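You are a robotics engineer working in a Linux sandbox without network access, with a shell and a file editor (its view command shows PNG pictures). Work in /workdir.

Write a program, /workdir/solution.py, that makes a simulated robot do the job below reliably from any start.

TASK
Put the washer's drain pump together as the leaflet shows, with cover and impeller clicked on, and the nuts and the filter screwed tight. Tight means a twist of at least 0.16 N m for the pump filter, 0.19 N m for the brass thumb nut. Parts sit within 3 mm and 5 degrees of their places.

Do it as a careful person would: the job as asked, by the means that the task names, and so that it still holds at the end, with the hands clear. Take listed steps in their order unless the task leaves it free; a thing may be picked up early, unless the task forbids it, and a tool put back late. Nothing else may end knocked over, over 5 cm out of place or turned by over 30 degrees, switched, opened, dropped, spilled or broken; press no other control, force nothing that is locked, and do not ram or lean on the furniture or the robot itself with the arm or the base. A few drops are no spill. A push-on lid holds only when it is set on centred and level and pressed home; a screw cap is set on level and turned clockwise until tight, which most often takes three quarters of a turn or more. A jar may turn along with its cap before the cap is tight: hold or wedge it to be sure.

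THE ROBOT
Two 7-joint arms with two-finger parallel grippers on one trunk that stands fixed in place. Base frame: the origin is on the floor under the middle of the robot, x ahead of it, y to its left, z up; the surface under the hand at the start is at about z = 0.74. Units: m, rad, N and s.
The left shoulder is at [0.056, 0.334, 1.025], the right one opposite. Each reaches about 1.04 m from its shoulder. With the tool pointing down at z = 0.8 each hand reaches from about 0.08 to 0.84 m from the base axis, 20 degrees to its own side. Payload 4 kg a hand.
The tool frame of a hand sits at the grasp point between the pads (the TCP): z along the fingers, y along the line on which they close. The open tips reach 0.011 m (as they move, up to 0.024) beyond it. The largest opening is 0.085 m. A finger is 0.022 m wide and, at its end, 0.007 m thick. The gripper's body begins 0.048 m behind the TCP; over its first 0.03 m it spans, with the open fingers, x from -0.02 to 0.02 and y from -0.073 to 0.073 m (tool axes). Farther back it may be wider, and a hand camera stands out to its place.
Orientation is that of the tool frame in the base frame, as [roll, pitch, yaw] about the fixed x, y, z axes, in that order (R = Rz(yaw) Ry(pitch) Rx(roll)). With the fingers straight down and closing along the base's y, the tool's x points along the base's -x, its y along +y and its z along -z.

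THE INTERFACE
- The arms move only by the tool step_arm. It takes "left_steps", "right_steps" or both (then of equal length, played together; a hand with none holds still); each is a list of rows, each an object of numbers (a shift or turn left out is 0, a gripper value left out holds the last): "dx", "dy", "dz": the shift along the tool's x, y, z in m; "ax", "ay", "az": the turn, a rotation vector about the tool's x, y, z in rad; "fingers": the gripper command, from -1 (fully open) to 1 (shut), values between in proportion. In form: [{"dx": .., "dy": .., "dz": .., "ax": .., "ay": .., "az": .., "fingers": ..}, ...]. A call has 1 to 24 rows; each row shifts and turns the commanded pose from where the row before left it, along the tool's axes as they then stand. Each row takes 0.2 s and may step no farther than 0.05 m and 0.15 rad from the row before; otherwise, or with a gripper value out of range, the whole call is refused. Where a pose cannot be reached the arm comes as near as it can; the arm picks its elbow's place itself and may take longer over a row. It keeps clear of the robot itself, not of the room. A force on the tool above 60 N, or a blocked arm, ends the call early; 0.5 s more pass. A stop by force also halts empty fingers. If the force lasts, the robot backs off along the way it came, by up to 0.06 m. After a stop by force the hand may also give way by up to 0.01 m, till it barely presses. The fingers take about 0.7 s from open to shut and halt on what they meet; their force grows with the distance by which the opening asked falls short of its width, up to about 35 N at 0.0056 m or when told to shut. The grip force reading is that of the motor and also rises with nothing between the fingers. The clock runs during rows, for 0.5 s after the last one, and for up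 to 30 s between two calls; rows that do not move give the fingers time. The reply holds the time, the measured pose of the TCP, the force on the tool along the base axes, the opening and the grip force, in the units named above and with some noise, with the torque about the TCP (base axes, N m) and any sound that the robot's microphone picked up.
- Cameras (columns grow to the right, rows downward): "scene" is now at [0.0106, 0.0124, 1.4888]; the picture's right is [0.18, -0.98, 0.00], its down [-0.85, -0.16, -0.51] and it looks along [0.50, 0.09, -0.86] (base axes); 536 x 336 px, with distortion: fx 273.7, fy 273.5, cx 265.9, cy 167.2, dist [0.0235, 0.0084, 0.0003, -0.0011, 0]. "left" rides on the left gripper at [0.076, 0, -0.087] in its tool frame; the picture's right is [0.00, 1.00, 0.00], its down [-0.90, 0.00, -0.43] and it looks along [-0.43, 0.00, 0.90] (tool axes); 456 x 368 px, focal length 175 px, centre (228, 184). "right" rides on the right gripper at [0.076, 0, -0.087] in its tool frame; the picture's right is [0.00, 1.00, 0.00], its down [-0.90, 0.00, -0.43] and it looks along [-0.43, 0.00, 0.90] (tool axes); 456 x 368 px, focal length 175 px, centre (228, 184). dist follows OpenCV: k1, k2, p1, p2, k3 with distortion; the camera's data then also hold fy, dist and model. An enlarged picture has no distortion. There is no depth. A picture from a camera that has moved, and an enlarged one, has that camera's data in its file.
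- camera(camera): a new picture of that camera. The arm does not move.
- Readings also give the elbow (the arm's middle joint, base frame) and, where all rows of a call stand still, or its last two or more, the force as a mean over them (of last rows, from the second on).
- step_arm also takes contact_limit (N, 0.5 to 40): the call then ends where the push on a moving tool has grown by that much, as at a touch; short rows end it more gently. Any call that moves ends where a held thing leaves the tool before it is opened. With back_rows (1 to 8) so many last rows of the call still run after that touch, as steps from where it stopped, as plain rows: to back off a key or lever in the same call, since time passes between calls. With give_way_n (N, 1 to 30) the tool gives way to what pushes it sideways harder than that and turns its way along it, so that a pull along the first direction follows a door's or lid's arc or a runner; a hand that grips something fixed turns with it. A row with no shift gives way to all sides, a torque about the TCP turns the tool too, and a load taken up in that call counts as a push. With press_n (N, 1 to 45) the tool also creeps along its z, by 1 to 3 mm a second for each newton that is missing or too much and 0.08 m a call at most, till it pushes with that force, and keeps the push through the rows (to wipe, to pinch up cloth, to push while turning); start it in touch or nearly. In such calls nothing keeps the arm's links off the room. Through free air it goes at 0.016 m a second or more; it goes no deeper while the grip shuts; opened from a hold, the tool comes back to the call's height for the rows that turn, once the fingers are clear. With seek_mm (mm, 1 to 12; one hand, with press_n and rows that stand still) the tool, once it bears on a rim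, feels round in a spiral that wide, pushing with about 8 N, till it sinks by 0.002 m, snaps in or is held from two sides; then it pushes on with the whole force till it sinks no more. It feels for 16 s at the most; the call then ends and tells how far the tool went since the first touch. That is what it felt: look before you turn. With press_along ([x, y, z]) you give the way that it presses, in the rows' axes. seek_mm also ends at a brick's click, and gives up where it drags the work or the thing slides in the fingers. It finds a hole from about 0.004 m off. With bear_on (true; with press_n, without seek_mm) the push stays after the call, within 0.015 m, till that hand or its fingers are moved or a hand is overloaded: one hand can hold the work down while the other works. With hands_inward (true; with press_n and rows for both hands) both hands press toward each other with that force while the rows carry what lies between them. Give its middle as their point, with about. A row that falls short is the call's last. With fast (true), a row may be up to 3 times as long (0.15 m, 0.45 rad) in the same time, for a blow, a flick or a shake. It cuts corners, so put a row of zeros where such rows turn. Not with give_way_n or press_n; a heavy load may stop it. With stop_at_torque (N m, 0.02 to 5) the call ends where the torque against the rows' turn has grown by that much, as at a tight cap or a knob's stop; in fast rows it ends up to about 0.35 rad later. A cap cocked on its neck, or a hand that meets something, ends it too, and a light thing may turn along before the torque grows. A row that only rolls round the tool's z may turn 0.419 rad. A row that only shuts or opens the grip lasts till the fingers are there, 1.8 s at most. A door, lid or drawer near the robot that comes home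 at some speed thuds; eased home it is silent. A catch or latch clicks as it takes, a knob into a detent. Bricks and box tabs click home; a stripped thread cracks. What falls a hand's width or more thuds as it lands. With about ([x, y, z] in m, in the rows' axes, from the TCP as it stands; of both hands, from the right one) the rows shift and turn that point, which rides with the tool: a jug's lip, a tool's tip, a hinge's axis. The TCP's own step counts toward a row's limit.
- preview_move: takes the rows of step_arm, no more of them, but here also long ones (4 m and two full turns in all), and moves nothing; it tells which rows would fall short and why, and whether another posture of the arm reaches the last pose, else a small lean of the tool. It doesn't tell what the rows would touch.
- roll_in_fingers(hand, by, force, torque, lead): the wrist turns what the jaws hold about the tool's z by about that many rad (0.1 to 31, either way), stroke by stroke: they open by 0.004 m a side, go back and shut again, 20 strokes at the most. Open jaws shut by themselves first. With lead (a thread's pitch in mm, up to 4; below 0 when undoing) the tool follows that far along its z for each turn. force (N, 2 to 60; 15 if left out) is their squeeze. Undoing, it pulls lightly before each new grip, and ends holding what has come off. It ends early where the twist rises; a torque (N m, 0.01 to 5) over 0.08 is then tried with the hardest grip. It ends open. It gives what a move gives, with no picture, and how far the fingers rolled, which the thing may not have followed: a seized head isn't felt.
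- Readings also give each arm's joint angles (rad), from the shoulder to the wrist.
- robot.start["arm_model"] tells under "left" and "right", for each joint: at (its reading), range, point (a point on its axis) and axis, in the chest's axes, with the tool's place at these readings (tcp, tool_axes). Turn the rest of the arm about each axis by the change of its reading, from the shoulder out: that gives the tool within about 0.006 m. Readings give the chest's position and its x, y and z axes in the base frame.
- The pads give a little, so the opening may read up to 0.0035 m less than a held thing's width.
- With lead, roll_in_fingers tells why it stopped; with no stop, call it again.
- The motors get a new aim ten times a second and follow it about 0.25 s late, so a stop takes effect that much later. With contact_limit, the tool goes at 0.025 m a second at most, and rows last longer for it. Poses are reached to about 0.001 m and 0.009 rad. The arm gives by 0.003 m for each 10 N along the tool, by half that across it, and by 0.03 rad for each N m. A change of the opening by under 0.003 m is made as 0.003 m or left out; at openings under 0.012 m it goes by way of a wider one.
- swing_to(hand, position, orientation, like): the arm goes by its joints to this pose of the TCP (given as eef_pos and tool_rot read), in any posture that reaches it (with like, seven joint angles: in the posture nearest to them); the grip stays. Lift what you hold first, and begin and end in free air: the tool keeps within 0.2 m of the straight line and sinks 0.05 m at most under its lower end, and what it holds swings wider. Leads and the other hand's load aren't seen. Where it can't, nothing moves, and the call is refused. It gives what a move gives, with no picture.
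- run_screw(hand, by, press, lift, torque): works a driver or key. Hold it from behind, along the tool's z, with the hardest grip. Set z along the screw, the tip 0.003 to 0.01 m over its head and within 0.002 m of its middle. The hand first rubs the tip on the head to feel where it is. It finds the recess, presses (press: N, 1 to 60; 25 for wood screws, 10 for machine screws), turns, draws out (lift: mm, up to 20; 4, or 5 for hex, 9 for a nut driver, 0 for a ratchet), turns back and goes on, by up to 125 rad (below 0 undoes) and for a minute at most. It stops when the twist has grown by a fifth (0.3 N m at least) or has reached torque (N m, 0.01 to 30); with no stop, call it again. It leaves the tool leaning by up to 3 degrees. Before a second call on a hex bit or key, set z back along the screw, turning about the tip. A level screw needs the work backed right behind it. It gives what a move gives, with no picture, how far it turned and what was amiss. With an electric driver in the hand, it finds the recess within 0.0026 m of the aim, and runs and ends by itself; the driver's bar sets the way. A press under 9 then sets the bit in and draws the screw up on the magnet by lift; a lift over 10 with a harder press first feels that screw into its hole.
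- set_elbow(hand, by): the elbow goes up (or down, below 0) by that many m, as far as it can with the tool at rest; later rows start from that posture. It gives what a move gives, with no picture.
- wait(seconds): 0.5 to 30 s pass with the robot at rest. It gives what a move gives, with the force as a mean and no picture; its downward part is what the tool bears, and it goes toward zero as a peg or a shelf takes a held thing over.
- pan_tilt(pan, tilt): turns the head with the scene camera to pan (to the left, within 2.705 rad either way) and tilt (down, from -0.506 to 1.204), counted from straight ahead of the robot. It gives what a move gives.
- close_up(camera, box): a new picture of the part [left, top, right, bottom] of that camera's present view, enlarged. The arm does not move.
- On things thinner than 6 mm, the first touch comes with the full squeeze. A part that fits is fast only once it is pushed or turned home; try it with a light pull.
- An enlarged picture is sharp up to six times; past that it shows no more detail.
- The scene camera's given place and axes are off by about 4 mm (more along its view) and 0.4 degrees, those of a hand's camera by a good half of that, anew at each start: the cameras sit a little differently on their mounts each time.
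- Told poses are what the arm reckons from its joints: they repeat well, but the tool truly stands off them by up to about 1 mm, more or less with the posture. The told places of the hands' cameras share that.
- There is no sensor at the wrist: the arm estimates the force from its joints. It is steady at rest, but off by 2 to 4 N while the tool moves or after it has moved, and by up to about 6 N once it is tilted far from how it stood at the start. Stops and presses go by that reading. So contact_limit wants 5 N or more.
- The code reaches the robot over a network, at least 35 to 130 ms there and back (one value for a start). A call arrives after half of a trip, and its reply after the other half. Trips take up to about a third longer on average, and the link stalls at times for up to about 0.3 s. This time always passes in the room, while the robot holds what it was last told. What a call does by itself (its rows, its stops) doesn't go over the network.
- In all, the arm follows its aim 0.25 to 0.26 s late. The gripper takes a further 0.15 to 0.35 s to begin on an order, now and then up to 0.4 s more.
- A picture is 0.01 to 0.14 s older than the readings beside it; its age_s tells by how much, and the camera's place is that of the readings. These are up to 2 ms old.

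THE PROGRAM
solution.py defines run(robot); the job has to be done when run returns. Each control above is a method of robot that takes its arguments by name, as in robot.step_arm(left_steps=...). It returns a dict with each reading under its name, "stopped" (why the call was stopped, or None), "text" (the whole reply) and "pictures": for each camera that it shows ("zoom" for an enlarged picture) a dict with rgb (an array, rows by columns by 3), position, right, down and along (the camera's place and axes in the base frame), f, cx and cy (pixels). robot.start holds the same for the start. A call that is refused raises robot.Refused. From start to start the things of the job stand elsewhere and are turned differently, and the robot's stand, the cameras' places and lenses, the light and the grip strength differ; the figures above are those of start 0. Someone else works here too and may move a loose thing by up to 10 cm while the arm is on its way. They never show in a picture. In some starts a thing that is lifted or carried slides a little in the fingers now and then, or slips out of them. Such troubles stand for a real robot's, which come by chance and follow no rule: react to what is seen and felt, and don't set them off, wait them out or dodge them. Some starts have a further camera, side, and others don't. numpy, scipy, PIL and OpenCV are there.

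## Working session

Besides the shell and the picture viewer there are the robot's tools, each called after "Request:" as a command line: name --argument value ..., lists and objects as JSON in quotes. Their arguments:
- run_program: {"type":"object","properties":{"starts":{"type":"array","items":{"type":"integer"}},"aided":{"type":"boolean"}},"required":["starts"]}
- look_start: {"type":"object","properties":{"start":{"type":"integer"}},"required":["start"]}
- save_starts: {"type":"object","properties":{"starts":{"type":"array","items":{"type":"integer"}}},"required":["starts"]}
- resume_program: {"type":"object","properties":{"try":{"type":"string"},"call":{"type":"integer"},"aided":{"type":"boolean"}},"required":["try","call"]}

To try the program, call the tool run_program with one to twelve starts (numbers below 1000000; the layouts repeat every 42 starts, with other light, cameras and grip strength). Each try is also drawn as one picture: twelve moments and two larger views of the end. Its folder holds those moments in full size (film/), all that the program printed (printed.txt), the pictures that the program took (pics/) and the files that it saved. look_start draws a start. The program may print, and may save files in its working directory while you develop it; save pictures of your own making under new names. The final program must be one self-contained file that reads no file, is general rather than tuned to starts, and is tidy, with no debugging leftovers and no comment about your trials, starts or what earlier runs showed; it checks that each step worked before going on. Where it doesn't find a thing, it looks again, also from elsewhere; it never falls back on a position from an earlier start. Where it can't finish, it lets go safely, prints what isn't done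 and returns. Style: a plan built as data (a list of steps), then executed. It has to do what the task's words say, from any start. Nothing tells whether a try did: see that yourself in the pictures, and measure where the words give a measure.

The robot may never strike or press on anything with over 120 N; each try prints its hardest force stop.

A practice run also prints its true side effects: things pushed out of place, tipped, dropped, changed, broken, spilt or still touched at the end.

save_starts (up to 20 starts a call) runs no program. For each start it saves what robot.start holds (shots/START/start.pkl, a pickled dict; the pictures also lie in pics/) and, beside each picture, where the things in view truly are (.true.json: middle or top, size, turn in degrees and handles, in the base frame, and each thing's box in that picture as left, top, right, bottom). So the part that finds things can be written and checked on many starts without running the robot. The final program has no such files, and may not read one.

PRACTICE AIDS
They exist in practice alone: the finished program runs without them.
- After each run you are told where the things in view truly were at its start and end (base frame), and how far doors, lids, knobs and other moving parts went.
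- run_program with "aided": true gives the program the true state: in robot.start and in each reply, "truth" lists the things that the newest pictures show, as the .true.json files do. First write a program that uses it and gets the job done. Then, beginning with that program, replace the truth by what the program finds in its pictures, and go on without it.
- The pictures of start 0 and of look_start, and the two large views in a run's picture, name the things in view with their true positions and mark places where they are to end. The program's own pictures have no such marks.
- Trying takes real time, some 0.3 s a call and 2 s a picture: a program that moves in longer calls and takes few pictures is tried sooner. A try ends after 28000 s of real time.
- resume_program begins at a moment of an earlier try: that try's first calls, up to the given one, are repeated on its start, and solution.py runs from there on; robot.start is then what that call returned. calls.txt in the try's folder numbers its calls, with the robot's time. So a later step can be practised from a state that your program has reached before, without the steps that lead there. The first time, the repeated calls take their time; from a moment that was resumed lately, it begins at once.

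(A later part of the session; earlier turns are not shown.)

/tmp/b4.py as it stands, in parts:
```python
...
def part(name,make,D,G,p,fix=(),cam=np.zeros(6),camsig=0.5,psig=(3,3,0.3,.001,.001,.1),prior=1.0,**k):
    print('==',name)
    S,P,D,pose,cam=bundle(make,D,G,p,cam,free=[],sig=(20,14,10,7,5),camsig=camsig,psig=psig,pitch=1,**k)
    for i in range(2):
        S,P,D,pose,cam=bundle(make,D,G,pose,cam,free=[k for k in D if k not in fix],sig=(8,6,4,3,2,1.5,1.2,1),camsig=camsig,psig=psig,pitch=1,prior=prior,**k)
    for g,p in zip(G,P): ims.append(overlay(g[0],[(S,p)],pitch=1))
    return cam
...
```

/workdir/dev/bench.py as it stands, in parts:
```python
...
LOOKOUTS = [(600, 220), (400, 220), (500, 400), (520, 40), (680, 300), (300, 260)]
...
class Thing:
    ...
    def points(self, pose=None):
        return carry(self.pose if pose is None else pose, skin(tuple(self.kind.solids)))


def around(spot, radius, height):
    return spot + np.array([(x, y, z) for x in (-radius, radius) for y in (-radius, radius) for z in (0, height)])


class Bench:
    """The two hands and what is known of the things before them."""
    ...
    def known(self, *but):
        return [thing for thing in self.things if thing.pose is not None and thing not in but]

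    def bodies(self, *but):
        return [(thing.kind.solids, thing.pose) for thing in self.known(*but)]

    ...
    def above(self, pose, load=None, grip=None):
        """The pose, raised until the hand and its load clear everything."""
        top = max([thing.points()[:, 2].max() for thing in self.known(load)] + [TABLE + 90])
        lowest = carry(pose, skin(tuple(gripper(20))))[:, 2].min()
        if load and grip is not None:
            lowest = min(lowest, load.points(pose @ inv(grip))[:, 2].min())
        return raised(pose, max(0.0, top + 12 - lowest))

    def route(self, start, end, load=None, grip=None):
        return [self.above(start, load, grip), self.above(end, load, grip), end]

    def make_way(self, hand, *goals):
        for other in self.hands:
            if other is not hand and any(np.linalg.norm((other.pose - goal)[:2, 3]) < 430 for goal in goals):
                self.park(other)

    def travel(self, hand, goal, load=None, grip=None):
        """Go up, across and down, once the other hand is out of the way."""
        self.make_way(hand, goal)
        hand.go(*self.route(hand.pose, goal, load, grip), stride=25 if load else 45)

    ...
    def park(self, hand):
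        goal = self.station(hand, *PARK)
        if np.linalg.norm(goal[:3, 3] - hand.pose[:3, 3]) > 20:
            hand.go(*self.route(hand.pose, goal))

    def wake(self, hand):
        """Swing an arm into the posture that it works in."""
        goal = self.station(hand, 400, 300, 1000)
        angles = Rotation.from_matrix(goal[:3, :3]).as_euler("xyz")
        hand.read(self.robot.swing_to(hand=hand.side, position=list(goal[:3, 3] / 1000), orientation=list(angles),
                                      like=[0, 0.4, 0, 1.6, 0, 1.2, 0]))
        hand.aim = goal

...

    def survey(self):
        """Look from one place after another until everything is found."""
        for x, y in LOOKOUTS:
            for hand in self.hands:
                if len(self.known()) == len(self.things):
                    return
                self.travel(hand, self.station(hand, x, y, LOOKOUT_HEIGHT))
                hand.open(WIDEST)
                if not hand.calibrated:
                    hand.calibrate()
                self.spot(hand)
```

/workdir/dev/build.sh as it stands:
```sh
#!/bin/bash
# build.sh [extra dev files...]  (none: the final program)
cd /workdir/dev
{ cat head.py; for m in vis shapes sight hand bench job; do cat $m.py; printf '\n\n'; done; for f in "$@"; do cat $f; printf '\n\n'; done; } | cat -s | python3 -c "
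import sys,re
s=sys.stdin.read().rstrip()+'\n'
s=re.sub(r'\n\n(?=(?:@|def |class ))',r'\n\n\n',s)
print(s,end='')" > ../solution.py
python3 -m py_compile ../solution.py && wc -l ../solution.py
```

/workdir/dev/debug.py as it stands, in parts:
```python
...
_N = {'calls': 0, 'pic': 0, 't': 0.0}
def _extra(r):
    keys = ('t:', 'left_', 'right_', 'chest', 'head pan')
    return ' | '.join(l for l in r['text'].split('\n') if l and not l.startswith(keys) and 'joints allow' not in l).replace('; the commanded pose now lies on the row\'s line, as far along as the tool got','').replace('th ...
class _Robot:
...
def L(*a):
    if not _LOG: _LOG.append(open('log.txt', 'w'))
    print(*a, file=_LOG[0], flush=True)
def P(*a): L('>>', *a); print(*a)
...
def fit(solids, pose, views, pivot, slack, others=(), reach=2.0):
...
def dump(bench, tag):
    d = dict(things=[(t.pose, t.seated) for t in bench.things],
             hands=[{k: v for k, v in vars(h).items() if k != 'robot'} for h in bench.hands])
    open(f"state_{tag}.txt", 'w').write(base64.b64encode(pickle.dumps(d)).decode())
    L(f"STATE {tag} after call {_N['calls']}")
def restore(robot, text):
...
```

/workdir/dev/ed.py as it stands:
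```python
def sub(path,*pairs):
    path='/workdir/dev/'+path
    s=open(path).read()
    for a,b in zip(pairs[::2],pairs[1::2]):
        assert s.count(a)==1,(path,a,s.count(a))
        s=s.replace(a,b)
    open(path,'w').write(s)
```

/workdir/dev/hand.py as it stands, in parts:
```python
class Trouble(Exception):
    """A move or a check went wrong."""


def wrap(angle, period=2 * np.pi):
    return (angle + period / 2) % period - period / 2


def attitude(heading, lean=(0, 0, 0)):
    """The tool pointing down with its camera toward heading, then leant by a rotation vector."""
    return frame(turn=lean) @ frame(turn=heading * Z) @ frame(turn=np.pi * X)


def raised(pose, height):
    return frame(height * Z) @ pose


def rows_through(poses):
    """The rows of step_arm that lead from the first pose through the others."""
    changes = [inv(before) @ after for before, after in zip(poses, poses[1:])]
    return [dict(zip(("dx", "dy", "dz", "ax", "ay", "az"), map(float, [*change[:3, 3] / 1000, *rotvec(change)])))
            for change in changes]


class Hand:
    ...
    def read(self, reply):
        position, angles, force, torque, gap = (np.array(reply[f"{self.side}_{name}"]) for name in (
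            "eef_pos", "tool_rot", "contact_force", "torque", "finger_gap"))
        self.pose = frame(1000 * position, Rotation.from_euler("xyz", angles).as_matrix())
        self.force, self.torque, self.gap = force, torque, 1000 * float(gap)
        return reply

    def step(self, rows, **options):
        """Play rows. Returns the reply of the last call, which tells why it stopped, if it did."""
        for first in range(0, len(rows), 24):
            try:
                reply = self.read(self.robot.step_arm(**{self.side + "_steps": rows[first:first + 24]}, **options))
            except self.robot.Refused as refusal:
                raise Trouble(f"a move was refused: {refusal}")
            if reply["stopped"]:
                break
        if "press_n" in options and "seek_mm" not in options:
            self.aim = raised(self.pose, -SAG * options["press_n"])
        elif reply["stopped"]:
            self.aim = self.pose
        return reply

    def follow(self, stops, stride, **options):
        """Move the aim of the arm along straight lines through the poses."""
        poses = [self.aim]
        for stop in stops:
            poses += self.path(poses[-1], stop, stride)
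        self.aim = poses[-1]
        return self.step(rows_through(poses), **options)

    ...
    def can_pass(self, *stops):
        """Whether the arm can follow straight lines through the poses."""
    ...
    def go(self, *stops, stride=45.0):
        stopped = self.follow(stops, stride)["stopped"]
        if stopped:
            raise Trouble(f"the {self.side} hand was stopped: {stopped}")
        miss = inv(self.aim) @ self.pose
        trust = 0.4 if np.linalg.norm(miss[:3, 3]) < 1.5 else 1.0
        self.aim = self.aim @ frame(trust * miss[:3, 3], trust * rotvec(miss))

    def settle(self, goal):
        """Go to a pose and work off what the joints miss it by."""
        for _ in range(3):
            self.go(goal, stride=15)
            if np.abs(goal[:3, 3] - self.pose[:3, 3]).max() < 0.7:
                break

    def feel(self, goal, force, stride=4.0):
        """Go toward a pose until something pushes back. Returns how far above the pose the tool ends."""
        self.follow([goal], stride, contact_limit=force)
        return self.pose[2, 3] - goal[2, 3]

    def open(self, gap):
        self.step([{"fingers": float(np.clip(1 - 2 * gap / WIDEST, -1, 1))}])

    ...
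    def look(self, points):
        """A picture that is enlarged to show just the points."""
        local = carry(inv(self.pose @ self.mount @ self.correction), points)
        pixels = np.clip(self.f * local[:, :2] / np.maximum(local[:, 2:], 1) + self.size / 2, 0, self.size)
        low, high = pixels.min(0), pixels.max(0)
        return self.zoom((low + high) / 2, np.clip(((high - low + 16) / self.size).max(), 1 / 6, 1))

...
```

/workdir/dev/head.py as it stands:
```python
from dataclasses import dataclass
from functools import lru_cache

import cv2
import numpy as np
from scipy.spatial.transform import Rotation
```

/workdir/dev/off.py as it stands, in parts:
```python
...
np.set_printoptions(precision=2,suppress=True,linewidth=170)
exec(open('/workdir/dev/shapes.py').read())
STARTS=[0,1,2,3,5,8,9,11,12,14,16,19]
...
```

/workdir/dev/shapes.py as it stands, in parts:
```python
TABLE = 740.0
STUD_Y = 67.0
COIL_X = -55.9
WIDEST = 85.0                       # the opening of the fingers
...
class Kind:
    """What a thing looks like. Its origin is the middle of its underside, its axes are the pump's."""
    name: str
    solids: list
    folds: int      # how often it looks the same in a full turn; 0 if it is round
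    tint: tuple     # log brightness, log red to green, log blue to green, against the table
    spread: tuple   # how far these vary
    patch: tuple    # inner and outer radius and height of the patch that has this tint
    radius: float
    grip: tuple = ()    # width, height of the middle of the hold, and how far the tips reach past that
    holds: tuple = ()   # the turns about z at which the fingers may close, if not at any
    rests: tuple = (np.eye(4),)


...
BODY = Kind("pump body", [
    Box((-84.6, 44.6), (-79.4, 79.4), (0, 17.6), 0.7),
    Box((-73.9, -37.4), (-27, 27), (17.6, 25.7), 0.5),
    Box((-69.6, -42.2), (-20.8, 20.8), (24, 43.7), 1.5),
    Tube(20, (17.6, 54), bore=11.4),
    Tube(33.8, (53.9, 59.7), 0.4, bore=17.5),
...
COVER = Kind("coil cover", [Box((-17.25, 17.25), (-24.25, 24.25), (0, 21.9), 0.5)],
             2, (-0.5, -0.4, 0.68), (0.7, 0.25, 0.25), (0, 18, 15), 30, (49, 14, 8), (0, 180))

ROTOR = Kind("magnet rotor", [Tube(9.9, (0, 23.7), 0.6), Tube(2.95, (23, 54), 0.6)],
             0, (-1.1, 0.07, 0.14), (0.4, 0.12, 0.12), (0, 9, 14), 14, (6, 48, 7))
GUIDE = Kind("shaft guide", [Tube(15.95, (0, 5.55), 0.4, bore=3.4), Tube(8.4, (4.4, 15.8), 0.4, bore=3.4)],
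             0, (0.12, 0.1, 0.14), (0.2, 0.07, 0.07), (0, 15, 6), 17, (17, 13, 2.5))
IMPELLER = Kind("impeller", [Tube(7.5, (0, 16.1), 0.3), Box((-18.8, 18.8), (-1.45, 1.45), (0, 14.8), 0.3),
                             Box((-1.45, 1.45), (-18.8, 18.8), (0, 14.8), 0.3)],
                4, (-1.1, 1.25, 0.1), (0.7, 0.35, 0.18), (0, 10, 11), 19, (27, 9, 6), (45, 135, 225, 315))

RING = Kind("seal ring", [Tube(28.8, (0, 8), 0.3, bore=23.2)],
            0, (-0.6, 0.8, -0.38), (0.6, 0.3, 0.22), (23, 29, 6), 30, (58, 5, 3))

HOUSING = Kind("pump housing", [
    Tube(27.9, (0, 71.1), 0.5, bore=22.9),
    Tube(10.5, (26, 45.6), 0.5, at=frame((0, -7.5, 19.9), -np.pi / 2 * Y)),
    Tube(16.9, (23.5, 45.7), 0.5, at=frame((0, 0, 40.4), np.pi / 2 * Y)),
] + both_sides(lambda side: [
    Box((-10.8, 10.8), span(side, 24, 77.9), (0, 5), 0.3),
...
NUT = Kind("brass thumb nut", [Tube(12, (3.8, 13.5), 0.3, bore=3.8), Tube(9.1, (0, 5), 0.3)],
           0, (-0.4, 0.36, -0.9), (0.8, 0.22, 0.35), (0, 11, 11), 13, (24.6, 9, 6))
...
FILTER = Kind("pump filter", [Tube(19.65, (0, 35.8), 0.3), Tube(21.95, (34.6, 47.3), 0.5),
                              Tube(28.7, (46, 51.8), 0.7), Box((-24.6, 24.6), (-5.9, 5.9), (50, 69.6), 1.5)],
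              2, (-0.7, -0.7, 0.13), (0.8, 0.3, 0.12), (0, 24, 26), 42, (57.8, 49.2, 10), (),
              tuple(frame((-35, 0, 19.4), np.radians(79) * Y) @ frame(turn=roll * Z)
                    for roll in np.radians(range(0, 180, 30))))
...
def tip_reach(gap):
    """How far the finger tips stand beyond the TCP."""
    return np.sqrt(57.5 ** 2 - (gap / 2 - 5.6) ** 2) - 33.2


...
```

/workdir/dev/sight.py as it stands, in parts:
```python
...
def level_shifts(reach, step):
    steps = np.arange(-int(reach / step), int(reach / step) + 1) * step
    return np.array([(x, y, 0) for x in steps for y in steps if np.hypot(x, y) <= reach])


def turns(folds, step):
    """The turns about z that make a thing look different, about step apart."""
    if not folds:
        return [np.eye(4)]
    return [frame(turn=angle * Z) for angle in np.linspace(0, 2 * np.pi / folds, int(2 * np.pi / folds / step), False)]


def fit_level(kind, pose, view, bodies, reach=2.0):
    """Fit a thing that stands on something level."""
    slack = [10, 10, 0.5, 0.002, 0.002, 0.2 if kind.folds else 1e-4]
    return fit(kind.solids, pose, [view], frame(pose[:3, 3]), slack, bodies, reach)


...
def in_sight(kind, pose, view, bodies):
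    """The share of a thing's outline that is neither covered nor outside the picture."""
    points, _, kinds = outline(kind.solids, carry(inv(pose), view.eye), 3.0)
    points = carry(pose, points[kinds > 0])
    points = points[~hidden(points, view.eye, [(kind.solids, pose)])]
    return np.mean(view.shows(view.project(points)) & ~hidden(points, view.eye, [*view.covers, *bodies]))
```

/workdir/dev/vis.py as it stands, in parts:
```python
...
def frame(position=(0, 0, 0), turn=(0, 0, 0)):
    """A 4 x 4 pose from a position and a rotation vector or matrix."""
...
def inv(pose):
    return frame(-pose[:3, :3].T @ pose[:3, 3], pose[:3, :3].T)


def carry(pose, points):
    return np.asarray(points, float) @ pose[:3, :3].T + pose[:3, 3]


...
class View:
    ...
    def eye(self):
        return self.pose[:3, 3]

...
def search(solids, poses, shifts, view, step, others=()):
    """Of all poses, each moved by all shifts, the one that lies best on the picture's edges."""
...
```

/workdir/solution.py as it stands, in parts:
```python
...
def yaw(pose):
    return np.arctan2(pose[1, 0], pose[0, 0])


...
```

View /tmp/m.png

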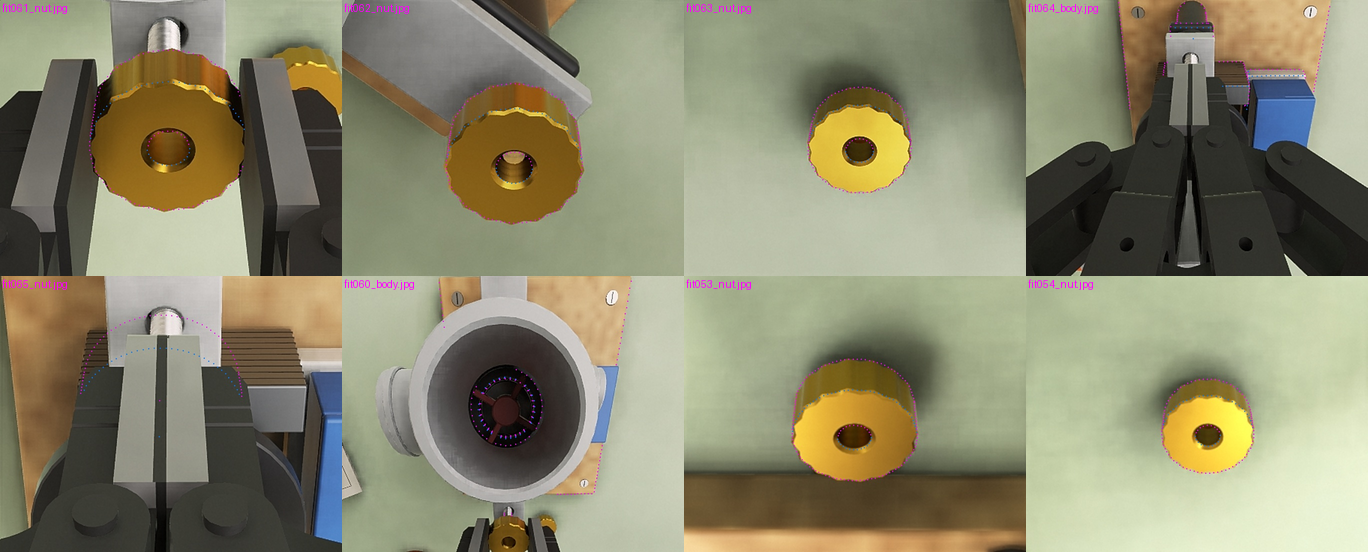

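```bash
cd /workdir
cat > dev/res.sh <<'E'
#!/bin/bash
# res.sh RUN TAG XFILE : build a program that starts from a dumped state
cd /workdir; echo "STATE = '$(cat runs/$1/state_$2.txt)'" > dev/_state.py; grep "STATE $2 " runs/$1/log.txt | tail -1; dev/build.sh debug.py _state.py $3
E
chmod +x dev/res.sh
cat > dev/x2.py <<'E'
def tr(name):
    return [(np.array(t['centre']) * 1000 - (0, 0, 740), t['yaw']) for t in _N['truth'] if name in t['name']]
def run(robot):
    robot = _Robot(robot); bench = restore(robot, STATE); hand = bench.hands[0]; part = bench.things[7]
    c = bench.body.pose @ frame((0, STUD_Y, 0))
    at = lambda h, z: frame((*c[:2, 3], TABLE + z + tip_reach(24.6))) @ attitude(np.radians(h))
    hand.go(at(-45, 105)); hand.look(part.points()); P(tr('nut'))
    hand.open(34); hand.settle(at(-45, 100)); hand.feel(at(-45, 84), 8)
    z = 84
    for k in range(14):
        hand.open(0)
        t0 = hand.torque[2]
        rows = [{'az': 0.13, 'dz': 0.00003}] * 12
        r = hand.step(rows, stop_at_torque=0.3)
        o = f"{k} z{hand.pose[2,3]-740-24:.1f} h{np.degrees(yaw(hand.pose)):.0f} dt{hand.torque[2]-t0:.2f} f{hand.force} g{hand.gap} {_extra(r)}"
        hand.open(34); z -= 0.3
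        hand.go(at(-45, z))
        if k % 3 == 2 or r['stopped']: hand.look(part.points()); o += str(tr('nut')[:1])
        P(o)
        if r['stopped']: break
    hand.go(at(-45, 130))
E
dev/res.sh 010_start2 done6 x2.py
```

```text
STATE done6 after call 342
1013 ../solution.py
```

Request:
resume_program --try "010_start2" --call 342 --aided true

```text
start 2: the program ran to its end; ended at 402 s after 17 calls; force stops 0; side effects: none; picture: runs/011_start2/film.png
truly, at the start (base frame, m): magnet rotor middle [0.615, 0.171, 0.767], turned 29.0 degrees; shaft guide middle [0.762, -0.011, 0.748], turned -157.0 degrees; seal ring middle [0.486, 0.102, 0.744], turned -139.0 degrees; pump housing middle [0.559, -0.31, 0.776], turned -109.0 degrees; coil cover middle [0.735, 0.207, 0.751], turned -115.0 degrees; impeller middle [0.775, 0.07, 0.748], turned 33.0 degrees; pump filter middle [0.51, -0.084, 0.766], turned 54.0 degrees; brass thumb nut middle [0.616, 0.123, 0.747], turned -5.0 degrees; brass thumb nut middle [0.73, -0.172, 0.747], turned -158.0 degrees
truly, at the end (base frame, m): magnet rotor middle [0.65, 0.02, 0.795], turned -16.0 degrees; shaft guide middle [0.65, 0.02, 0.802], turned -141.0 degrees; seal ring middle [0.491, 0.101, 0.744], turned -139.0 degrees; pump housing middle [0.65, 0.019, 0.845], turned -90.0 degrees; coil cover middle [0.594, 0.02, 0.777], turned -90.0 degrees; impeller middle [0.65, 0.02, 0.819], turned -75.0 degrees; pump filter middle [0.51, -0.084, 0.766], turned 54.0 degrees; brass thumb nut middle [0.65, 0.087, 0.828], turned 92.0 degrees; brass thumb nut middle [0.73, -0.172, 0.747], turned -158.0 degrees; drain pump leaflet middle [0.935, 0.022, 0.873], turned -94.0 degrees
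[(array([650.,  87.,  88.]), -155.0), (array([ 730., -172.,    7.]), -158.0)]
0 z84.3 h-134 dt0.05 f[2.4 0.4 0.9] g24.6 
1 z84.4 h-162 dt0.15 f[ 0.3 -0.6 -0.1] g24.6 stopped in row 5 (left hand): the torque grew by the amount asked[(array([650.,  87.,  88.]), 92.0)]
```

```bash
cd /workdir && python - <<'E'
exec(open('/workdir/dev/ed.py').read())
sub('hand.py','''        elif reply["stopped"]:
            self.aim = self.pose
''','''        elif reply["stopped"]:
            self.aim = self.pose
        else:
            for row in rows:
                change = [row.get(name, 0) for name in ROW]
                self.aim = self.aim @ frame(1000 * np.array(change[:3]), change[3:])
''','''        self.aim = poses[-1]
''','','''zip(("dx", "dy", "dz", "ax", "ay", "az"), ''','zip(ROW, ','class Trouble','''ROW = ("dx", "dy", "dz", "ax", "ay", "az")


class Trouble''')
E
sed -i 's/range(14)/range(24)/; s/z -= 0.3/z -= 0.15/' dev/x2.py; dev/res.sh 010_start2 done6 x2.py
```

```text
STATE done6 after call 342
1018 ../solution.py
```

Request:
resume_program --try "010_start2" --call 342 --aided true

```text
start 2: the program ran to its end; ended at 506 s after 67 calls; force stops 0; side effects: none; picture: runs/012_start2/film.png
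truly, at the start (base frame, m): magnet rotor middle [0.615, 0.171, 0.767], turned 29.0 degrees; shaft guide middle [0.762, -0.011, 0.748], turned -157.0 degrees; seal ring middle [0.486, 0.102, 0.744], turned -139.0 degrees; pump housing middle [0.559, -0.31, 0.776], turned -109.0 degrees; coil cover middle [0.735, 0.207, 0.751], turned -115.0 degrees; impeller middle [0.775, 0.07, 0.748], turned 33.0 degrees; pump filter middle [0.51, -0.084, 0.766], turned 54.0 degrees; brass thumb nut middle [0.616, 0.123, 0.747], turned -5.0 degrees; brass thumb nut middle [0.73, -0.172, 0.747], turned -158.0 degrees
truly, at the end (base frame, m): seal ring middle [0.491, 0.101, 0.744], turned -139.0 degrees; pump housing middle [0.65, 0.02, 0.845], turned -90.0 degrees; coil cover middle [0.594, 0.02, 0.777], turned -90.0 degrees; impeller middle [0.65, 0.02, 0.819], turned -75.0 degrees; pump filter middle [0.51, -0.084, 0.766], turned 54.0 degrees; brass thumb nut middle [0.65, 0.087, 0.825], turned 78.0 degrees; brass thumb nut middle [0.73, -0.172, 0.747], turned -158.0 degrees; drain pump leaflet middle [0.935, 0.022, 0.873], turned -94.0 degrees
[(array([650.,  87.,  88.]), -155.0), (array([ 730., -172.,    7.]), -158.0)]
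0 z83.5 h-134 dt0.09 f[-0.4 -3.3  1. ] g24.6 
1 z83.6 h-134 dt-0.22 f[-1.  -0.5 -0.2] g24.6 
2 z83.9 h-134 dt-0.05 f[-0.2 -2.5  0.3] g24.2 [(array([650.,  87.,  87.]), -61.0)]
3 z84.0 h-134 dt-0.07 f[-1.3  0.3  0.5] g24.2 
4 z84.1 h-134 dt0.05 f[ 0.3 -0.5 -0.1] g24.2 
5 z84.3 h-134 dt-0.12 f[-0.5  0.3  0.2] g24.2 [(array([650.,  87.,  86.]), 31.0)]
6 z83.5 h-135 dt0.00 f[ 0.6 -0.2  0.5] g24.6 
7 z84.5 h-135 dt0.07 f[ 0.2 -0.4 -0.8] g24.6 
8 z83.1 h-135 dt0.09 f[2.  1.7 0.6] g24.6 [(array([650.,  87.,  86.]), 122.0)]
9 z82.6 h-134 dt-0.15 f[3.9 0.8 0.3] g24.6 
10 z83.0 h-134 dt0.00 f[ 3.1 -0.3  1.2] g24.6 
11 z83.3 h-135 dt-0.02 f[ 4.2  0.8 -0.7] g24.6 [(array([650.,  87.,  85.]), -148.0)]
12 z82.3 h-135 dt-0.06 f[3.  0.5 1. ] g24.6 
13 z82.6 h-88 dt0.21 f[0.2 1.8 1.1] g24.6 stopped in row 7 (left hand): the torque grew by the amount asked[(array([650.,  87.,  85.]), 78.0)]
```

```bash
cd /workdir
cat > dev/x2.py <<'E'
def tr(name):
    return [(np.array(t['centre']) * 1000 - (0, 0, 740), t['yaw']) for t in _N['truth'] if name in t['name']]
def run(robot):
    robot = _Robot(robot); bench = restore(robot, STATE); hand = bench.hands[0]; part = bench.things[7]
    hand.read(robot.start); hand.aim = hand.pose
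    c = bench.body.pose @ frame((0, STUD_Y, 0))
    at = lambda h, z: frame((*c[:2, 3], TABLE + z + tip_reach(24.6))) @ attitude(np.radians(h))
    def side():
        hand.go(at(-45, 150), frame((*(c[:2, 3] + (-25, 25)), TABLE + 135)) @ attitude(np.radians(-45)) @ frame(turn=-0.0 * Y))
        hand.go(frame((*(c[:2, 3] + (0, -20)), TABLE + 190)) @ attitude(np.radians(90)) @ frame(turn=0.6 * Y))
        v = hand.look(around(c[:3, 3] + 65 * Z, 20, 25)); P(tr('nut')[:1]); hand.go(at(-45, 150))
    side()
    hand.go(at(-45, 82))
    for k, lim in enumerate((0.3, 0.3, 0.4, 0.6, 0.8)):
        hand.open(0)
        t0 = np.mean([hand.read(robot.wait(seconds=0.5)) and hand.torque[2] for _ in range(1)])
        r = hand.step([{'az': 0.05}] * 24, stop_at_torque=lim)
        o = f"{lim} z{hand.pose[2,3]-740-24:.1f} h{np.degrees(yaw(hand.pose)):.0f} dt{hand.torque[2]-t0:.2f} f{hand.force} g{hand.gap} {_extra(r)}"
        hand.open(34); hand.go(at(-45, 82)); hand.look(part.points()); P(o, tr('nut')[:1])
    side()
E
dev/res.sh 010_start2 done6 x2.py; tail -2 runs/012_start2/calls.txt
```

```text
STATE done6 after call 342
1017 ../solution.py
408 505.1 s close_up
409 506.1 s step_arm
```

Request:
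resume_program --try "012_start2" --call 409 --aided true

```text
start 2: the program ran to its end; ended at 587 s after 39 calls; force stops 0; side effects: none; picture: runs/013_start2/film.png
truly, at the start (base frame, m): magnet rotor middle [0.615, 0.171, 0.767], turned 29.0 degrees; shaft guide middle [0.762, -0.011, 0.748], turned -157.0 degrees; seal ring middle [0.486, 0.102, 0.744], turned -139.0 degrees; pump housing middle [0.559, -0.31, 0.776], turned -109.0 degrees; coil cover middle [0.735, 0.207, 0.751], turned -115.0 degrees; impeller middle [0.775, 0.07, 0.748], turned 33.0 degrees; pump filter middle [0.51, -0.084, 0.766], turned 54.0 degrees; brass thumb nut middle [0.616, 0.123, 0.747], turned -5.0 degrees; brass thumb nut middle [0.73, -0.172, 0.747], turned -158.0 degrees
truly, at the end (base frame, m): seal ring middle [0.491, 0.101, 0.744], turned -139.0 degrees; pump housing middle [0.65, 0.02, 0.845], turned -90.0 degrees; coil cover middle [0.594, 0.02, 0.777], turned -90.0 degrees; impeller middle [0.65, 0.02, 0.819], turned -75.0 degrees; pump filter middle [0.51, -0.084, 0.766], turned 54.0 degrees; brass thumb nut middle [0.65, 0.087, 0.824], turned 95.0 degrees; brass thumb nut middle [0.73, -0.172, 0.747], turned -158.0 degrees; drain pump leaflet middle [0.935, 0.022, 0.873], turned -94.0 degrees
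[(array([650.,  87.,  85.]), 78.0)]
0.3 z82.2 h-113 dt0.12 f[ 2.4 -1.1  0.3] g25.0  [(array([650.,  87.,  84.]), 10.0)]
0.3 z82.4 h-113 dt0.22 f[2.1 0.9 1.1] g25.0  [(array([650.,  87.,  84.]), -59.0)]
0.4 z81.6 h-114 dt0.10 f[ 1.6 -1.8  0.1] g24.2  [(array([650.,  87.,  84.]), -128.0)]
0.6 z81.9 h-113 dt-0.10 f[1.2 1.1 1.1] g25.0  [(array([650.,  87.,  84.]), 164.0)]
0.8 z81.4 h-114 dt-0.05 f[-0.1  1.6  0.9] g25.0  [(array([650.,  87.,  84.]), 95.0)]
[(array([650.,  87.,  84.]), 95.0)]
```

```bash
cd /workdir
cat > dev/x2.py <<'E'
def tr(name):
    return [(np.array(t['centre']) * 1000 - (0, 0, 740), t['yaw']) for t in _N['truth'] if name in t['name']]
def run(robot):
    robot = _Robot(robot); bench = restore(robot, STATE); hand = bench.hands[0]; part = bench.things[7]
    hand.read(robot.start); hand.aim = hand.pose
    c = bench.body.pose @ frame((0, STUD_Y, 0))
    at = lambda h, z: frame((*c[:2, 3], TABLE + z + tip_reach(24.6))) @ attitude(np.radians(h))
    hand.go(at(-45, 81))
    lims = [0.3, 0.3, 0.4, 0.5, 0.7, 1.0, 1.5]; n = 0
    for k in range(26):
        lim = lims[n]
        hand.open(0); t0 = hand.torque[2]
        r = hand.step([{'az': 0.13}] * 12 if n == 0 else [{'az': 0.04}] * 12, stop_at_torque=lim)
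        o = f"{k} {lim} h{np.degrees(yaw(hand.pose)):.0f} dt{hand.torque[2]-t0:.2f} g{hand.gap} {_extra(r)[-45:]}"
        hand.open(34); hand.go(at(-45, 80 if k < 5 else 79.5))
        if r['stopped'] or n or k % 4 == 3: hand.look(part.points()); P(o, tr('nut')[0])
        if r['stopped'] or n: n += 1
        if n == len(lims): break
    hand.go(at(-45, 130))
E
dev/res.sh 010_start2 done6 x2.py
```

```text
STATE done6 after call 342
1016 ../solution.py
```

Request:
resume_program --try "012_start2" --call 409 --aided true

```text
start 2: the program ran to its end; ended at 644 s after 79 calls; force stops 0; side effects: none; picture: runs/014_start2/film.png
truly, at the start (base frame, m): magnet rotor middle [0.615, 0.171, 0.767], turned 29.0 degrees; shaft guide middle [0.762, -0.011, 0.748], turned -157.0 degrees; seal ring middle [0.486, 0.102, 0.744], turned -139.0 degrees; pump housing middle [0.559, -0.31, 0.776], turned -109.0 degrees; coil cover middle [0.735, 0.207, 0.751], turned -115.0 degrees; impeller middle [0.775, 0.07, 0.748], turned 33.0 degrees; pump filter middle [0.51, -0.084, 0.766], turned 54.0 degrees; brass thumb nut middle [0.616, 0.123, 0.747], turned -5.0 degrees; brass thumb nut middle [0.73, -0.172, 0.747], turned -158.0 degrees
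truly, at the end (base frame, m): magnet rotor middle [0.65, 0.02, 0.795], turned -16.0 degrees; shaft guide middle [0.65, 0.02, 0.802], turned -141.0 degrees; seal ring middle [0.491, 0.101, 0.744], turned -139.0 degrees; pump housing middle [0.65, 0.02, 0.845], turned -90.0 degrees; coil cover middle [0.594, 0.02, 0.777], turned -90.0 degrees; impeller middle [0.65, 0.02, 0.819], turned -75.0 degrees; pump filter middle [0.51, -0.084, 0.766], turned 54.0 degrees; brass thumb nut middle [0.65, 0.087, 0.822], turned -110.0 degrees; brass thumb nut middle [0.73, -0.172, 0.747], turned -158.0 degrees; drain pump leaflet middle [0.935, 0.022, 0.873], turned -94.0 degrees
3 0.3 h-135 dt0.21 g25.0  (array([650.,  87.,  84.]), 80.0)
7 0.3 h-135 dt-0.11 g25.0  (array([650.,  87.,  83.]), 82.0)
10 0.3 h-58 dt-0.09 g24.2 ft hand): the torque grew by the amount asked (array([650.,  87.,  82.]), -103.0)
11 0.3 h-61 dt-0.24 g24.6 ft hand): the torque grew by the amount asked (array([650.,  87.,  82.]), -104.0)
12 0.4 h-72 dt0.11 g25.0  (array([650.,  87.,  82.]), -107.0)
13 0.5 h-72 dt0.22 g25.0  (array([650.,  87.,  82.]), -108.0)
14 0.7 h-72 dt0.21 g25.0  (array([650.,  87.,  82.]), -109.0)
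15 1.0 h-72 dt0.32 g25.0  (array([650.,  87.,  82.]), -109.0)
16 1.5 h-72 dt0.17 g25.0  (array([650.,  87.,  82.]), -110.0)
```

```bash
cd /workdir
python - <<'E'
exec(open('/workdir/dev/ed.py').read())
sub('hand.py','''            if reply["stopped"]:
                break
''','''            self.snapped |= "snap" in reply["text"]
            if reply["stopped"]:
                break
''','''        self.aim = self.pose
        self.shoulder''','''        self.aim, self.snapped = self.pose, False
        self.shoulder''','''    def open(self, gap):''','''    def press(self, force, **options):
        """Bear straight down with a force."""
        self.step([{}] * 5, press_n=force, press_along=[float(-share) for share in self.pose[2, :3]], **options)

    def lift(self, height):
        """Go straight up from where the tool is, even if its aim lies deeper."""
        goal = raised(self.pose, height)
        self.go(goal)
        if np.linalg.norm((goal - self.pose)[:3, 3]) > 2:
            self.go(goal)

    def open(self, gap):''')
sub('bench.py','''    def survey(self):
        """Look from one place after another until everything is found."""
        for x, y in LOOKOUTS:''','''    def survey(self):
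        """Look from one place after another until everything is found."""
        for x, y in LOOKOUTS:''')
sub('shapes.py',"    holds: tuple = ()","    squeeze: float = WIDEST     # how much narrower than the part the fingers are told to close\n    holds: tuple = ()",
 "(49, 14, 8), (0, 180))","(49, 14, 8), holds=(0, 180))","(27, 9, 6), (45, 135, 225, 315))","(27, 9, 6), holds=(45, 135, 225, 315))","(58, 5, 3))","(58, 5, 3), squeeze=6)",
 """(57.8, 49.2, 10), (),
              tuple(""","""(57.8, 49.2, 10),
              rests=tuple(""")
E
cat > dev/job.py <<'E'
PLAY = 14.0     # how much wider than a part the fingers open to take it


def yaw(pose):
    return np.arctan2(pose[1, 0], pose[0, 0])


def tilt(pose):
    return np.arccos(np.clip(abs(pose[2, 2]), 0, 1))


def grasps(part):
    """Tool poses that hold a part, with the fingers closing along a level line."""
    width, height, past = part.kind.grip
    if tilt(part.pose) > 0.5:
        headings = np.arctan2(part.pose[1, 2], part.pose[0, 2]) + np.radians([0, 180])
    else:
        headings = yaw(part.pose) + np.radians(part.kind.holds or range(0, 360, 15))
    for lean in np.radians([0, 12, -12, 24, -24, 36, -36]):
        for heading in headings:
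            yield (frame(carry(part.pose, height * Z)) @ attitude(heading)
                   @ frame(turn=lean * Y) @ frame((past - 5 * abs(lean) - tip_reach(width)) * Z))


def ease(bench, hand, part, pose, gap, grip=None):
    """How easy a tool pose is for a hand, the higher the better; None if it won't do."""
    strain = max(hand.strain(pose), hand.strain(bench.above(pose, part, grip)))
    if strain > 1:
        return None
    room = bench.room(pose, gap, part)
    return None if room < 0.5 else min(room, 8) / 4 - 2 * strain ** 3 - 2 * tilt(pose)


def choose(bench, part, goals, play, leaning):
    """The easiest way to bring a part to one of the goals: the hand, its grip and the goal."""
    width, ways = part.kind.grip[0], []
    for hand in bench.hands:
        for pose in grasps(part):
            grip = inv(part.pose) @ pose
            if not leaning and tilt(grip) > 0.05:
                continue
            taking = ease(bench, hand, part, pose, width + PLAY, grip)
            for goal in goals if taking is not None else ():
                placing = ease(bench, hand, part, goal @ grip, width + play, grip)
                if placing is not None:
                    ways.append((taking + placing, hand, grip, goal))
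    for _, hand, grip, goal in sorted(ways, key=lambda way: -way[0])[:12]:
        pick = part.pose @ grip
        bench.make_way(hand, pick, goal)
        if hand.can_pass(*bench.route(hand.pose, pick), *bench.route(pick, goal @ grip, part, grip)):
            return hand, grip, goal
    return None


def take(bench, hand, part, grip):
    """Look at a part from close by and grip it. Returns the tool's pose in the part's frame."""
    kind, width = part.kind, part.kind.grip[0]
    top = part.points()[:, 2].max()
    height = top + 12 - carry(part.pose @ grip, tip_reach(width) * Z)[2]
    hand.open(width + PLAY)
    bench.travel(hand, raised(part.pose @ grip, height))
    view = hand.look(np.concatenate([part.points() + shift for shift in (8 * X, -8 * X, 8 * Y, -8 * Y)]))
    pose = search(kind.solids, [part.pose], level_shifts(8, 1.0), view, 1.0, bench.bodies(part))
    pose, share = fit_level(kind, pose, view, bench.bodies(part))
    if share < 0.6:
        raise Trouble(f"the {kind.name} is not where it was")
    part.pose = pose
    hand.settle(raised(pose @ grip, height))
    if hand.feel(pose @ grip, 8) > 2:
        raise Trouble(f"the fingers met something beside the {kind.name}")
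    hand.settle(pose @ grip)
    hand.open(max(0, width - kind.squeeze))
    if abs(hand.gap - width) > min(kind.squeeze + 1, 5) + 2 * (kind is RING):
        raise Trouble(f"the fingers missed the {kind.name}")
    return inv(pose) @ hand.pose


def relay(bench, part):
    """Put a part down where the hands reach it well."""
    spots = [(x, y) for x in range(380, 521, 35) for y in range(-120, 241, 30)]
    others = np.concatenate([thing.points()[::4, :2] for thing in bench.known(part)])

    def merit(spot):
        free = np.linalg.norm(others - spot, axis=1).min() - part.kind.radius
        return min(free, 50) - 0.1 * np.linalg.norm(np.subtract(spot, (470, 0.5 * bench.body.pose[1, 3])))
    spot = (*max(spots, key=merit), TABLE)
    middle = frame((*-carry(part.pose, part.kind.patch[2] * Z)[:2], -TABLE)) @ part.pose
    goals = [frame(spot, angle * Z) @ middle for angle in np.radians(range(0, 360, 30))]
    way = choose(bench, part, goals, PLAY, True)
    if way is None:
        raise Trouble(f"no hand reaches the {part.kind.name}")
    hand, grip, goal = way
    grip = take(bench, hand, part, grip)
    bench.travel(hand, raised(goal, 15) @ grip, part, grip)
    hand.feel(raised(goal, -3) @ grip, 6)
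    part.pose = goal
    hand.open(part.kind.grip[0] + PLAY)
    hand.go(bench.above(hand.pose))


def seats(bench, step):
    folds = step.kind.folds if step.keyed else 24
    return [bench.body.pose @ frame(step.seat, 2 * np.pi * index / folds * Z) for index in range(folds)]


def sight_pump(bench, hand, *but):
    """Take the pump's place anew from this view, so that the camera's errors cancel."""
    body = bench.body
    view = hand.look(carry(body.pose, [(x, y, z) for x in (-40, 36) for y in (-78, 78) for z in (45, 80)]))
    pose, share = fit(BODY.solids, body.pose, [view], body.pose, [1.5, 1.5, 0.5, 0.002, 0.002, 0.01],
                      bench.bodies(body, *but), 1.5)
    if share > 0.6 and in_sight(BODY, pose, view, bench.bodies(body, *but)) > 0.15:
        body.pose = pose


def aim(bench, hand, part, step, grip):
    """Look at the pump and the held part. Returns the grip and the seat as they are seen."""
    kind = part.kind
    part.pose = hand.pose @ inv(grip)
    sight_pump(bench, hand)
    view = hand.look(np.concatenate([part.points() + shift for shift in (5 * Z, -5 * Z)]))
    pivot = hand.pose @ frame((tip_reach(hand.gap) - kind.grip[2]) * Z)
    shifts = level_shifts(7, 0.7)[:, (0, 2, 1)] @ pivot[:3, :3].T
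    pose = search(kind.solids, [part.pose], shifts, view, 0.7, bench.bodies(part))
    part.pose, share = fit(kind.solids, pose, [view], pivot, [3, 0.7, 2, 0.003, 0.003, 0.03], bench.bodies(part), 1.5)
    if share < 0.5:
        raise Trouble(f"the {kind.name} is not seen in the fingers")
    seat = bench.body.pose @ frame(step.seat)
    turn = yaw(inv(seat) @ part.pose)
    if step.keyed:
        turn -= wrap(turn, 2 * np.pi / kind.folds)
    return inv(part.pose) @ hand.pose, seat @ frame(turn=turn * Z)


def lower(hand, goal):
    """Push a held part down to a pose, feeling round for the way in where it bears too early."""
    for _ in range(3):
        if hand.feel(raised(goal, -2), 8, 3) < 4:
            return True
        hand.press(12, seek_mm=3)
        if hand.pose[2, 3] - goal[2, 3] < 2:
            return True
        goal = frame((*(hand.pose - goal)[:2, 3], 0)) @ goal
    return False


def inspect(bench, hand, part, seat):
    """Look at a part on the pump. Returns how far above the seat it is."""
    part.pose = seat
    view = hand.look(np.concatenate([part.points() + shift for shift in (8 * Z, -3 * Z)]))
    angles = turns(part.kind.folds, 0.1) if part.kind in (IMPELLER, FILTER) else [np.eye(4)]
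    pose = search(part.kind.solids, [seat @ turn for turn in angles], np.outer(np.arange(-8, 12, 0.7), Z), view, 0.7,
                  bench.bodies(part))
    part.pose, share = fit(part.kind.solids, pose, [view], pose, [0.5, 0.5, 5, 0.01, 0.01, 0.1], bench.bodies(part), 1.5)
    if share < 0.5:
        raise Trouble(f"the {part.kind.name} is not seen on its seat")
    return (inv(seat) @ part.pose)[2, 3]


def place(bench, part, step):
    """Bring a part to its seat and let go of it."""
    for _ in range(3):
        way = choose(bench, part, seats(bench, step), 8, part.kind is FILTER)
        if way:
            break
        relay(bench, part)
    else:
        raise Trouble(f"no hand brings the {part.kind.name} to the pump")
    hand, grip, seat = way
    grip = take(bench, hand, part, grip)
    hand.snapped = False
    bench.travel(hand, raised(seat, step.entry + 6) @ grip, part, grip)
    for _ in range(3):
        for _ in range(3):
            grip, seat = aim(bench, hand, part, step, grip)
            hand.settle(raised(seat, step.entry + 4) @ grip)
            if np.linalg.norm((seat - part.pose)[:2, 3]) < 2:
                break
        if lower(hand, raised(seat, step.proud) @ grip):
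            break
        hand.lift((raised(seat, step.entry + 6) @ grip - hand.pose)[2, 3])
    else:
        raise Trouble(f"the {part.kind.name} does not go in")
    hand.open(part.kind.grip[0] + 8)
    part.seated = True
    hand.lift(30)
    if abs(inspect(bench, hand, part, seat) - step.proud) > 2.5:
        raise Trouble(f"the {part.kind.name} does not sit right")
    return hand


def click(bench, hand, part, step):
    """Press on the top of a part with the shut fingers until it snaps home."""
    top = frame((*part.pose[:2, 3], part.points()[:, 2].max() + tip_reach(0)), hand.pose[:3, :3])
    hand.open(0)
    hand.settle(raised(top, 12))
    hand.feel(raised(top, -6), 6, 3)
    for force in (28, 38, 45, 45):
        if hand.snapped:
            break
        hand.press(force)
    hand.lift(30)
    if not hand.snapped:
        raise Trouble(f"the {part.kind.name} did not click")


def screw(bench, hand, part, step):
    """Turn a part clockwise, stroke by stroke, until it takes the torque time after time."""
    thread, centre = step.thread, (bench.body.pose @ frame(step.seat))[:3, 3]

    def holding(heading, height):
        return frame(centre + (height + thread.hold + tip_reach(thread.width)) * Z) @ attitude(heading)
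    height, arcs = part.pose[2, 3] - centre[2], []
    for hand in bench.hands:
        for middle in yaw(bench.body.pose) + np.radians(thread.headings):
            eases = [ease(bench, hand, part, holding(middle + share * thread.sweep, height), thread.clear)
                     for share in (-0.5, 0, 0.5)]
            if None not in eases:
                arcs.append((min(eases), hand, hand.angles(holding(middle, height))[0]))
    if not arcs:
        raise Trouble(f"no hand can turn the {part.kind.name}")
    _, hand, middle = max(arcs, key=lambda arc: arc[0])
    first, last = middle + thread.sweep / 2, middle - thread.sweep / 2
    heading, stalls, turned = yaw(part.pose), 0, 0.0
    start = first - (first - heading) % thread.period
    hand.open(thread.clear)
    bench.travel(hand, holding(start, height + 25))
    hand.feel(holding(start, height), 8)
    while stalls < 3 and turned < 2 * np.pi * (step.proud + 1.5) / thread.pitch:
        start = first - (first - heading) % thread.period
        hand.settle(holding(start, height))
        hand.open(0)
        if abs(hand.gap - thread.width) > 4:
            raise Trouble(f"the fingers missed the {part.kind.name}")
        count = int(min(start - last, np.pi) / thread.rate)
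        row = {"az": thread.rate, "dz": thread.pitch * thread.rate / (2000 * np.pi)}
        stopped = hand.step([row] * count, stop_at_torque=thread.torque)["stopped"]
        heading = hand.angles(hand.pose)[0]
        stalls = stalls + 1 if stopped and start - heading < 0.6 else 0
        turned += start - heading
        height = max(0.0, height - thread.pitch * (start - heading) / (2 * np.pi))
        hand.open(thread.clear)
    hand.lift(30)
    left = inspect(bench, hand, part, frame(centre) @ frame(turn=heading * Z))
    print(part.kind.name, 'stalls', stalls, 'turns', round(turned / 2 / np.pi, 2), 'left', round(left, 1))


@dataclass(frozen=True)
class Thread:
    pitch: float
    torque: float       # at which a stroke ends
    rate: float         # the turn of a row
    width: float        # of what the fingers hold
    hold: float         # the height of the finger tips over the part's underside
    clear: float        # the opening for the way back
    period: float       # after which turn the part offers the same hold
    headings: tuple     # that the middle of the strokes may have, against the pump
    sweep: float        # that the hand has room for


@dataclass(frozen=True)
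class Step:
    kind: Kind
    seat: tuple         # in the frame of the pump body
    entry: float        # how far above its seat the part begins to engage
    proud: float = 0.0  # how far above its seat it rests until it is fastened
    keyed: bool = False
    fasten: object = None
    thread: Thread = None


NUT_THREAD = Thread(1.0, 0.3, 0.13, 24.6, 4.0, 34, 1e-3, (90, -90), np.radians(92))
FILTER_THREAD = Thread(3.0, 0.3, 0.07, 12, 56, 66, np.pi, range(-60, 61, 10), np.radians(230))

PLAN = [
    Step(COVER, (COIL_X, 0, 26), 18, 1, keyed=True, fasten=click),
    Step(ROTOR, (0, 0, 27.7), 36),
    Step(GUIDE, (0, 0, 54), 29),
    Step(IMPELLER, (0, 0, 71), 12, 1, fasten=click),
    Step(RING, (0, 0, 60), 28),
    Step(HOUSING, (0, 0, 69), 21, keyed=True),
    Step(NUT, (0, STUD_Y, 75), 15, 5.5, fasten=screw, thread=NUT_THREAD),
    Step(NUT, (0, -STUD_Y, 75), 15, 5.5, fasten=screw, thread=NUT_THREAD),
    Step(FILTER, (0, 0, 95), 46, 6, fasten=screw, thread=FILTER_THREAD),
]


def recover(bench):
    """Let go, get clear, and forget where the loose things were."""
    for hand in bench.hands:
        if hand.gap < WIDEST - 5:
            hand.open(hand.gap + 12)
        hand.lift(max(1.0, (bench.above(hand.pose) - hand.pose)[2, 3]))
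    for thing in bench.things:
        if not thing.seated:
            thing.pose = None


def carry_out(bench, part, step):
    """Do one step of the plan, beginning it anew where it goes wrong."""
    hand = None
    for _ in range(5):
        try:
            if part.pose is None:
                bench.survey()
            if part.pose is None:
                raise Trouble(f"the {part.kind.name} is nowhere to be seen")
            if not part.seated:
                hand = place(bench, part, step)
            if step.fasten:
                step.fasten(bench, hand, part, step)
            return
        except Trouble as trouble:
            print(f"Once more, as {trouble}.")
            recover(bench)
    raise Trouble(f"the {part.kind.name} could not be fitted")
E
cat > dev/x1.py <<'E'
_print = print
def print(*a): L('>>', *a); _print(*[str(x)[:150] for x in a])
_lower = lower
def lower(hand, goal):
    ok = _lower(hand, goal); L('   lower', ok, (hand.pose - goal)[:3, 3]); return ok
_inspect = inspect
def inspect(bench, hand, part, seat):
    z = _inspect(bench, hand, part, seat); L('   inspect', part.kind.name, round(z, 1), (inv(seat) @ part.pose)[:2, 3]); return z
def run(robot):
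    robot = _Robot(robot)
    if 'STATE' in globals():
        bench = restore(robot, STATE)
        for h in bench.hands: h.snapped = False
    else:
        bench = Bench(robot, [s.kind for s in PLAN])
        for hand in bench.hands: bench.wake(hand)
        bench.survey()
        if len(bench.known()) < 10: print('missing', [t.kind.name for t in bench.things if t.pose is None])
        dump(bench, 'survey')
    try:
        for i, (step, part) in enumerate(zip(PLAN, bench.things[1:])):
            if part.seated: continue
            carry_out(bench, part, step)
            dump(bench, f'done{i}')
    except Trouble as e: print('NOT DONE', e)
    for hand in bench.hands: bench.park(hand)
E
sed -i 's/for _ in range(5):\n        try/X/' dev/job.py; sed -i 's/    for _ in range(5):/    for _ in range(3):/' dev/job.py; dev/build.sh debug.py x1.py
```

```text
1187 ../solution.py
```

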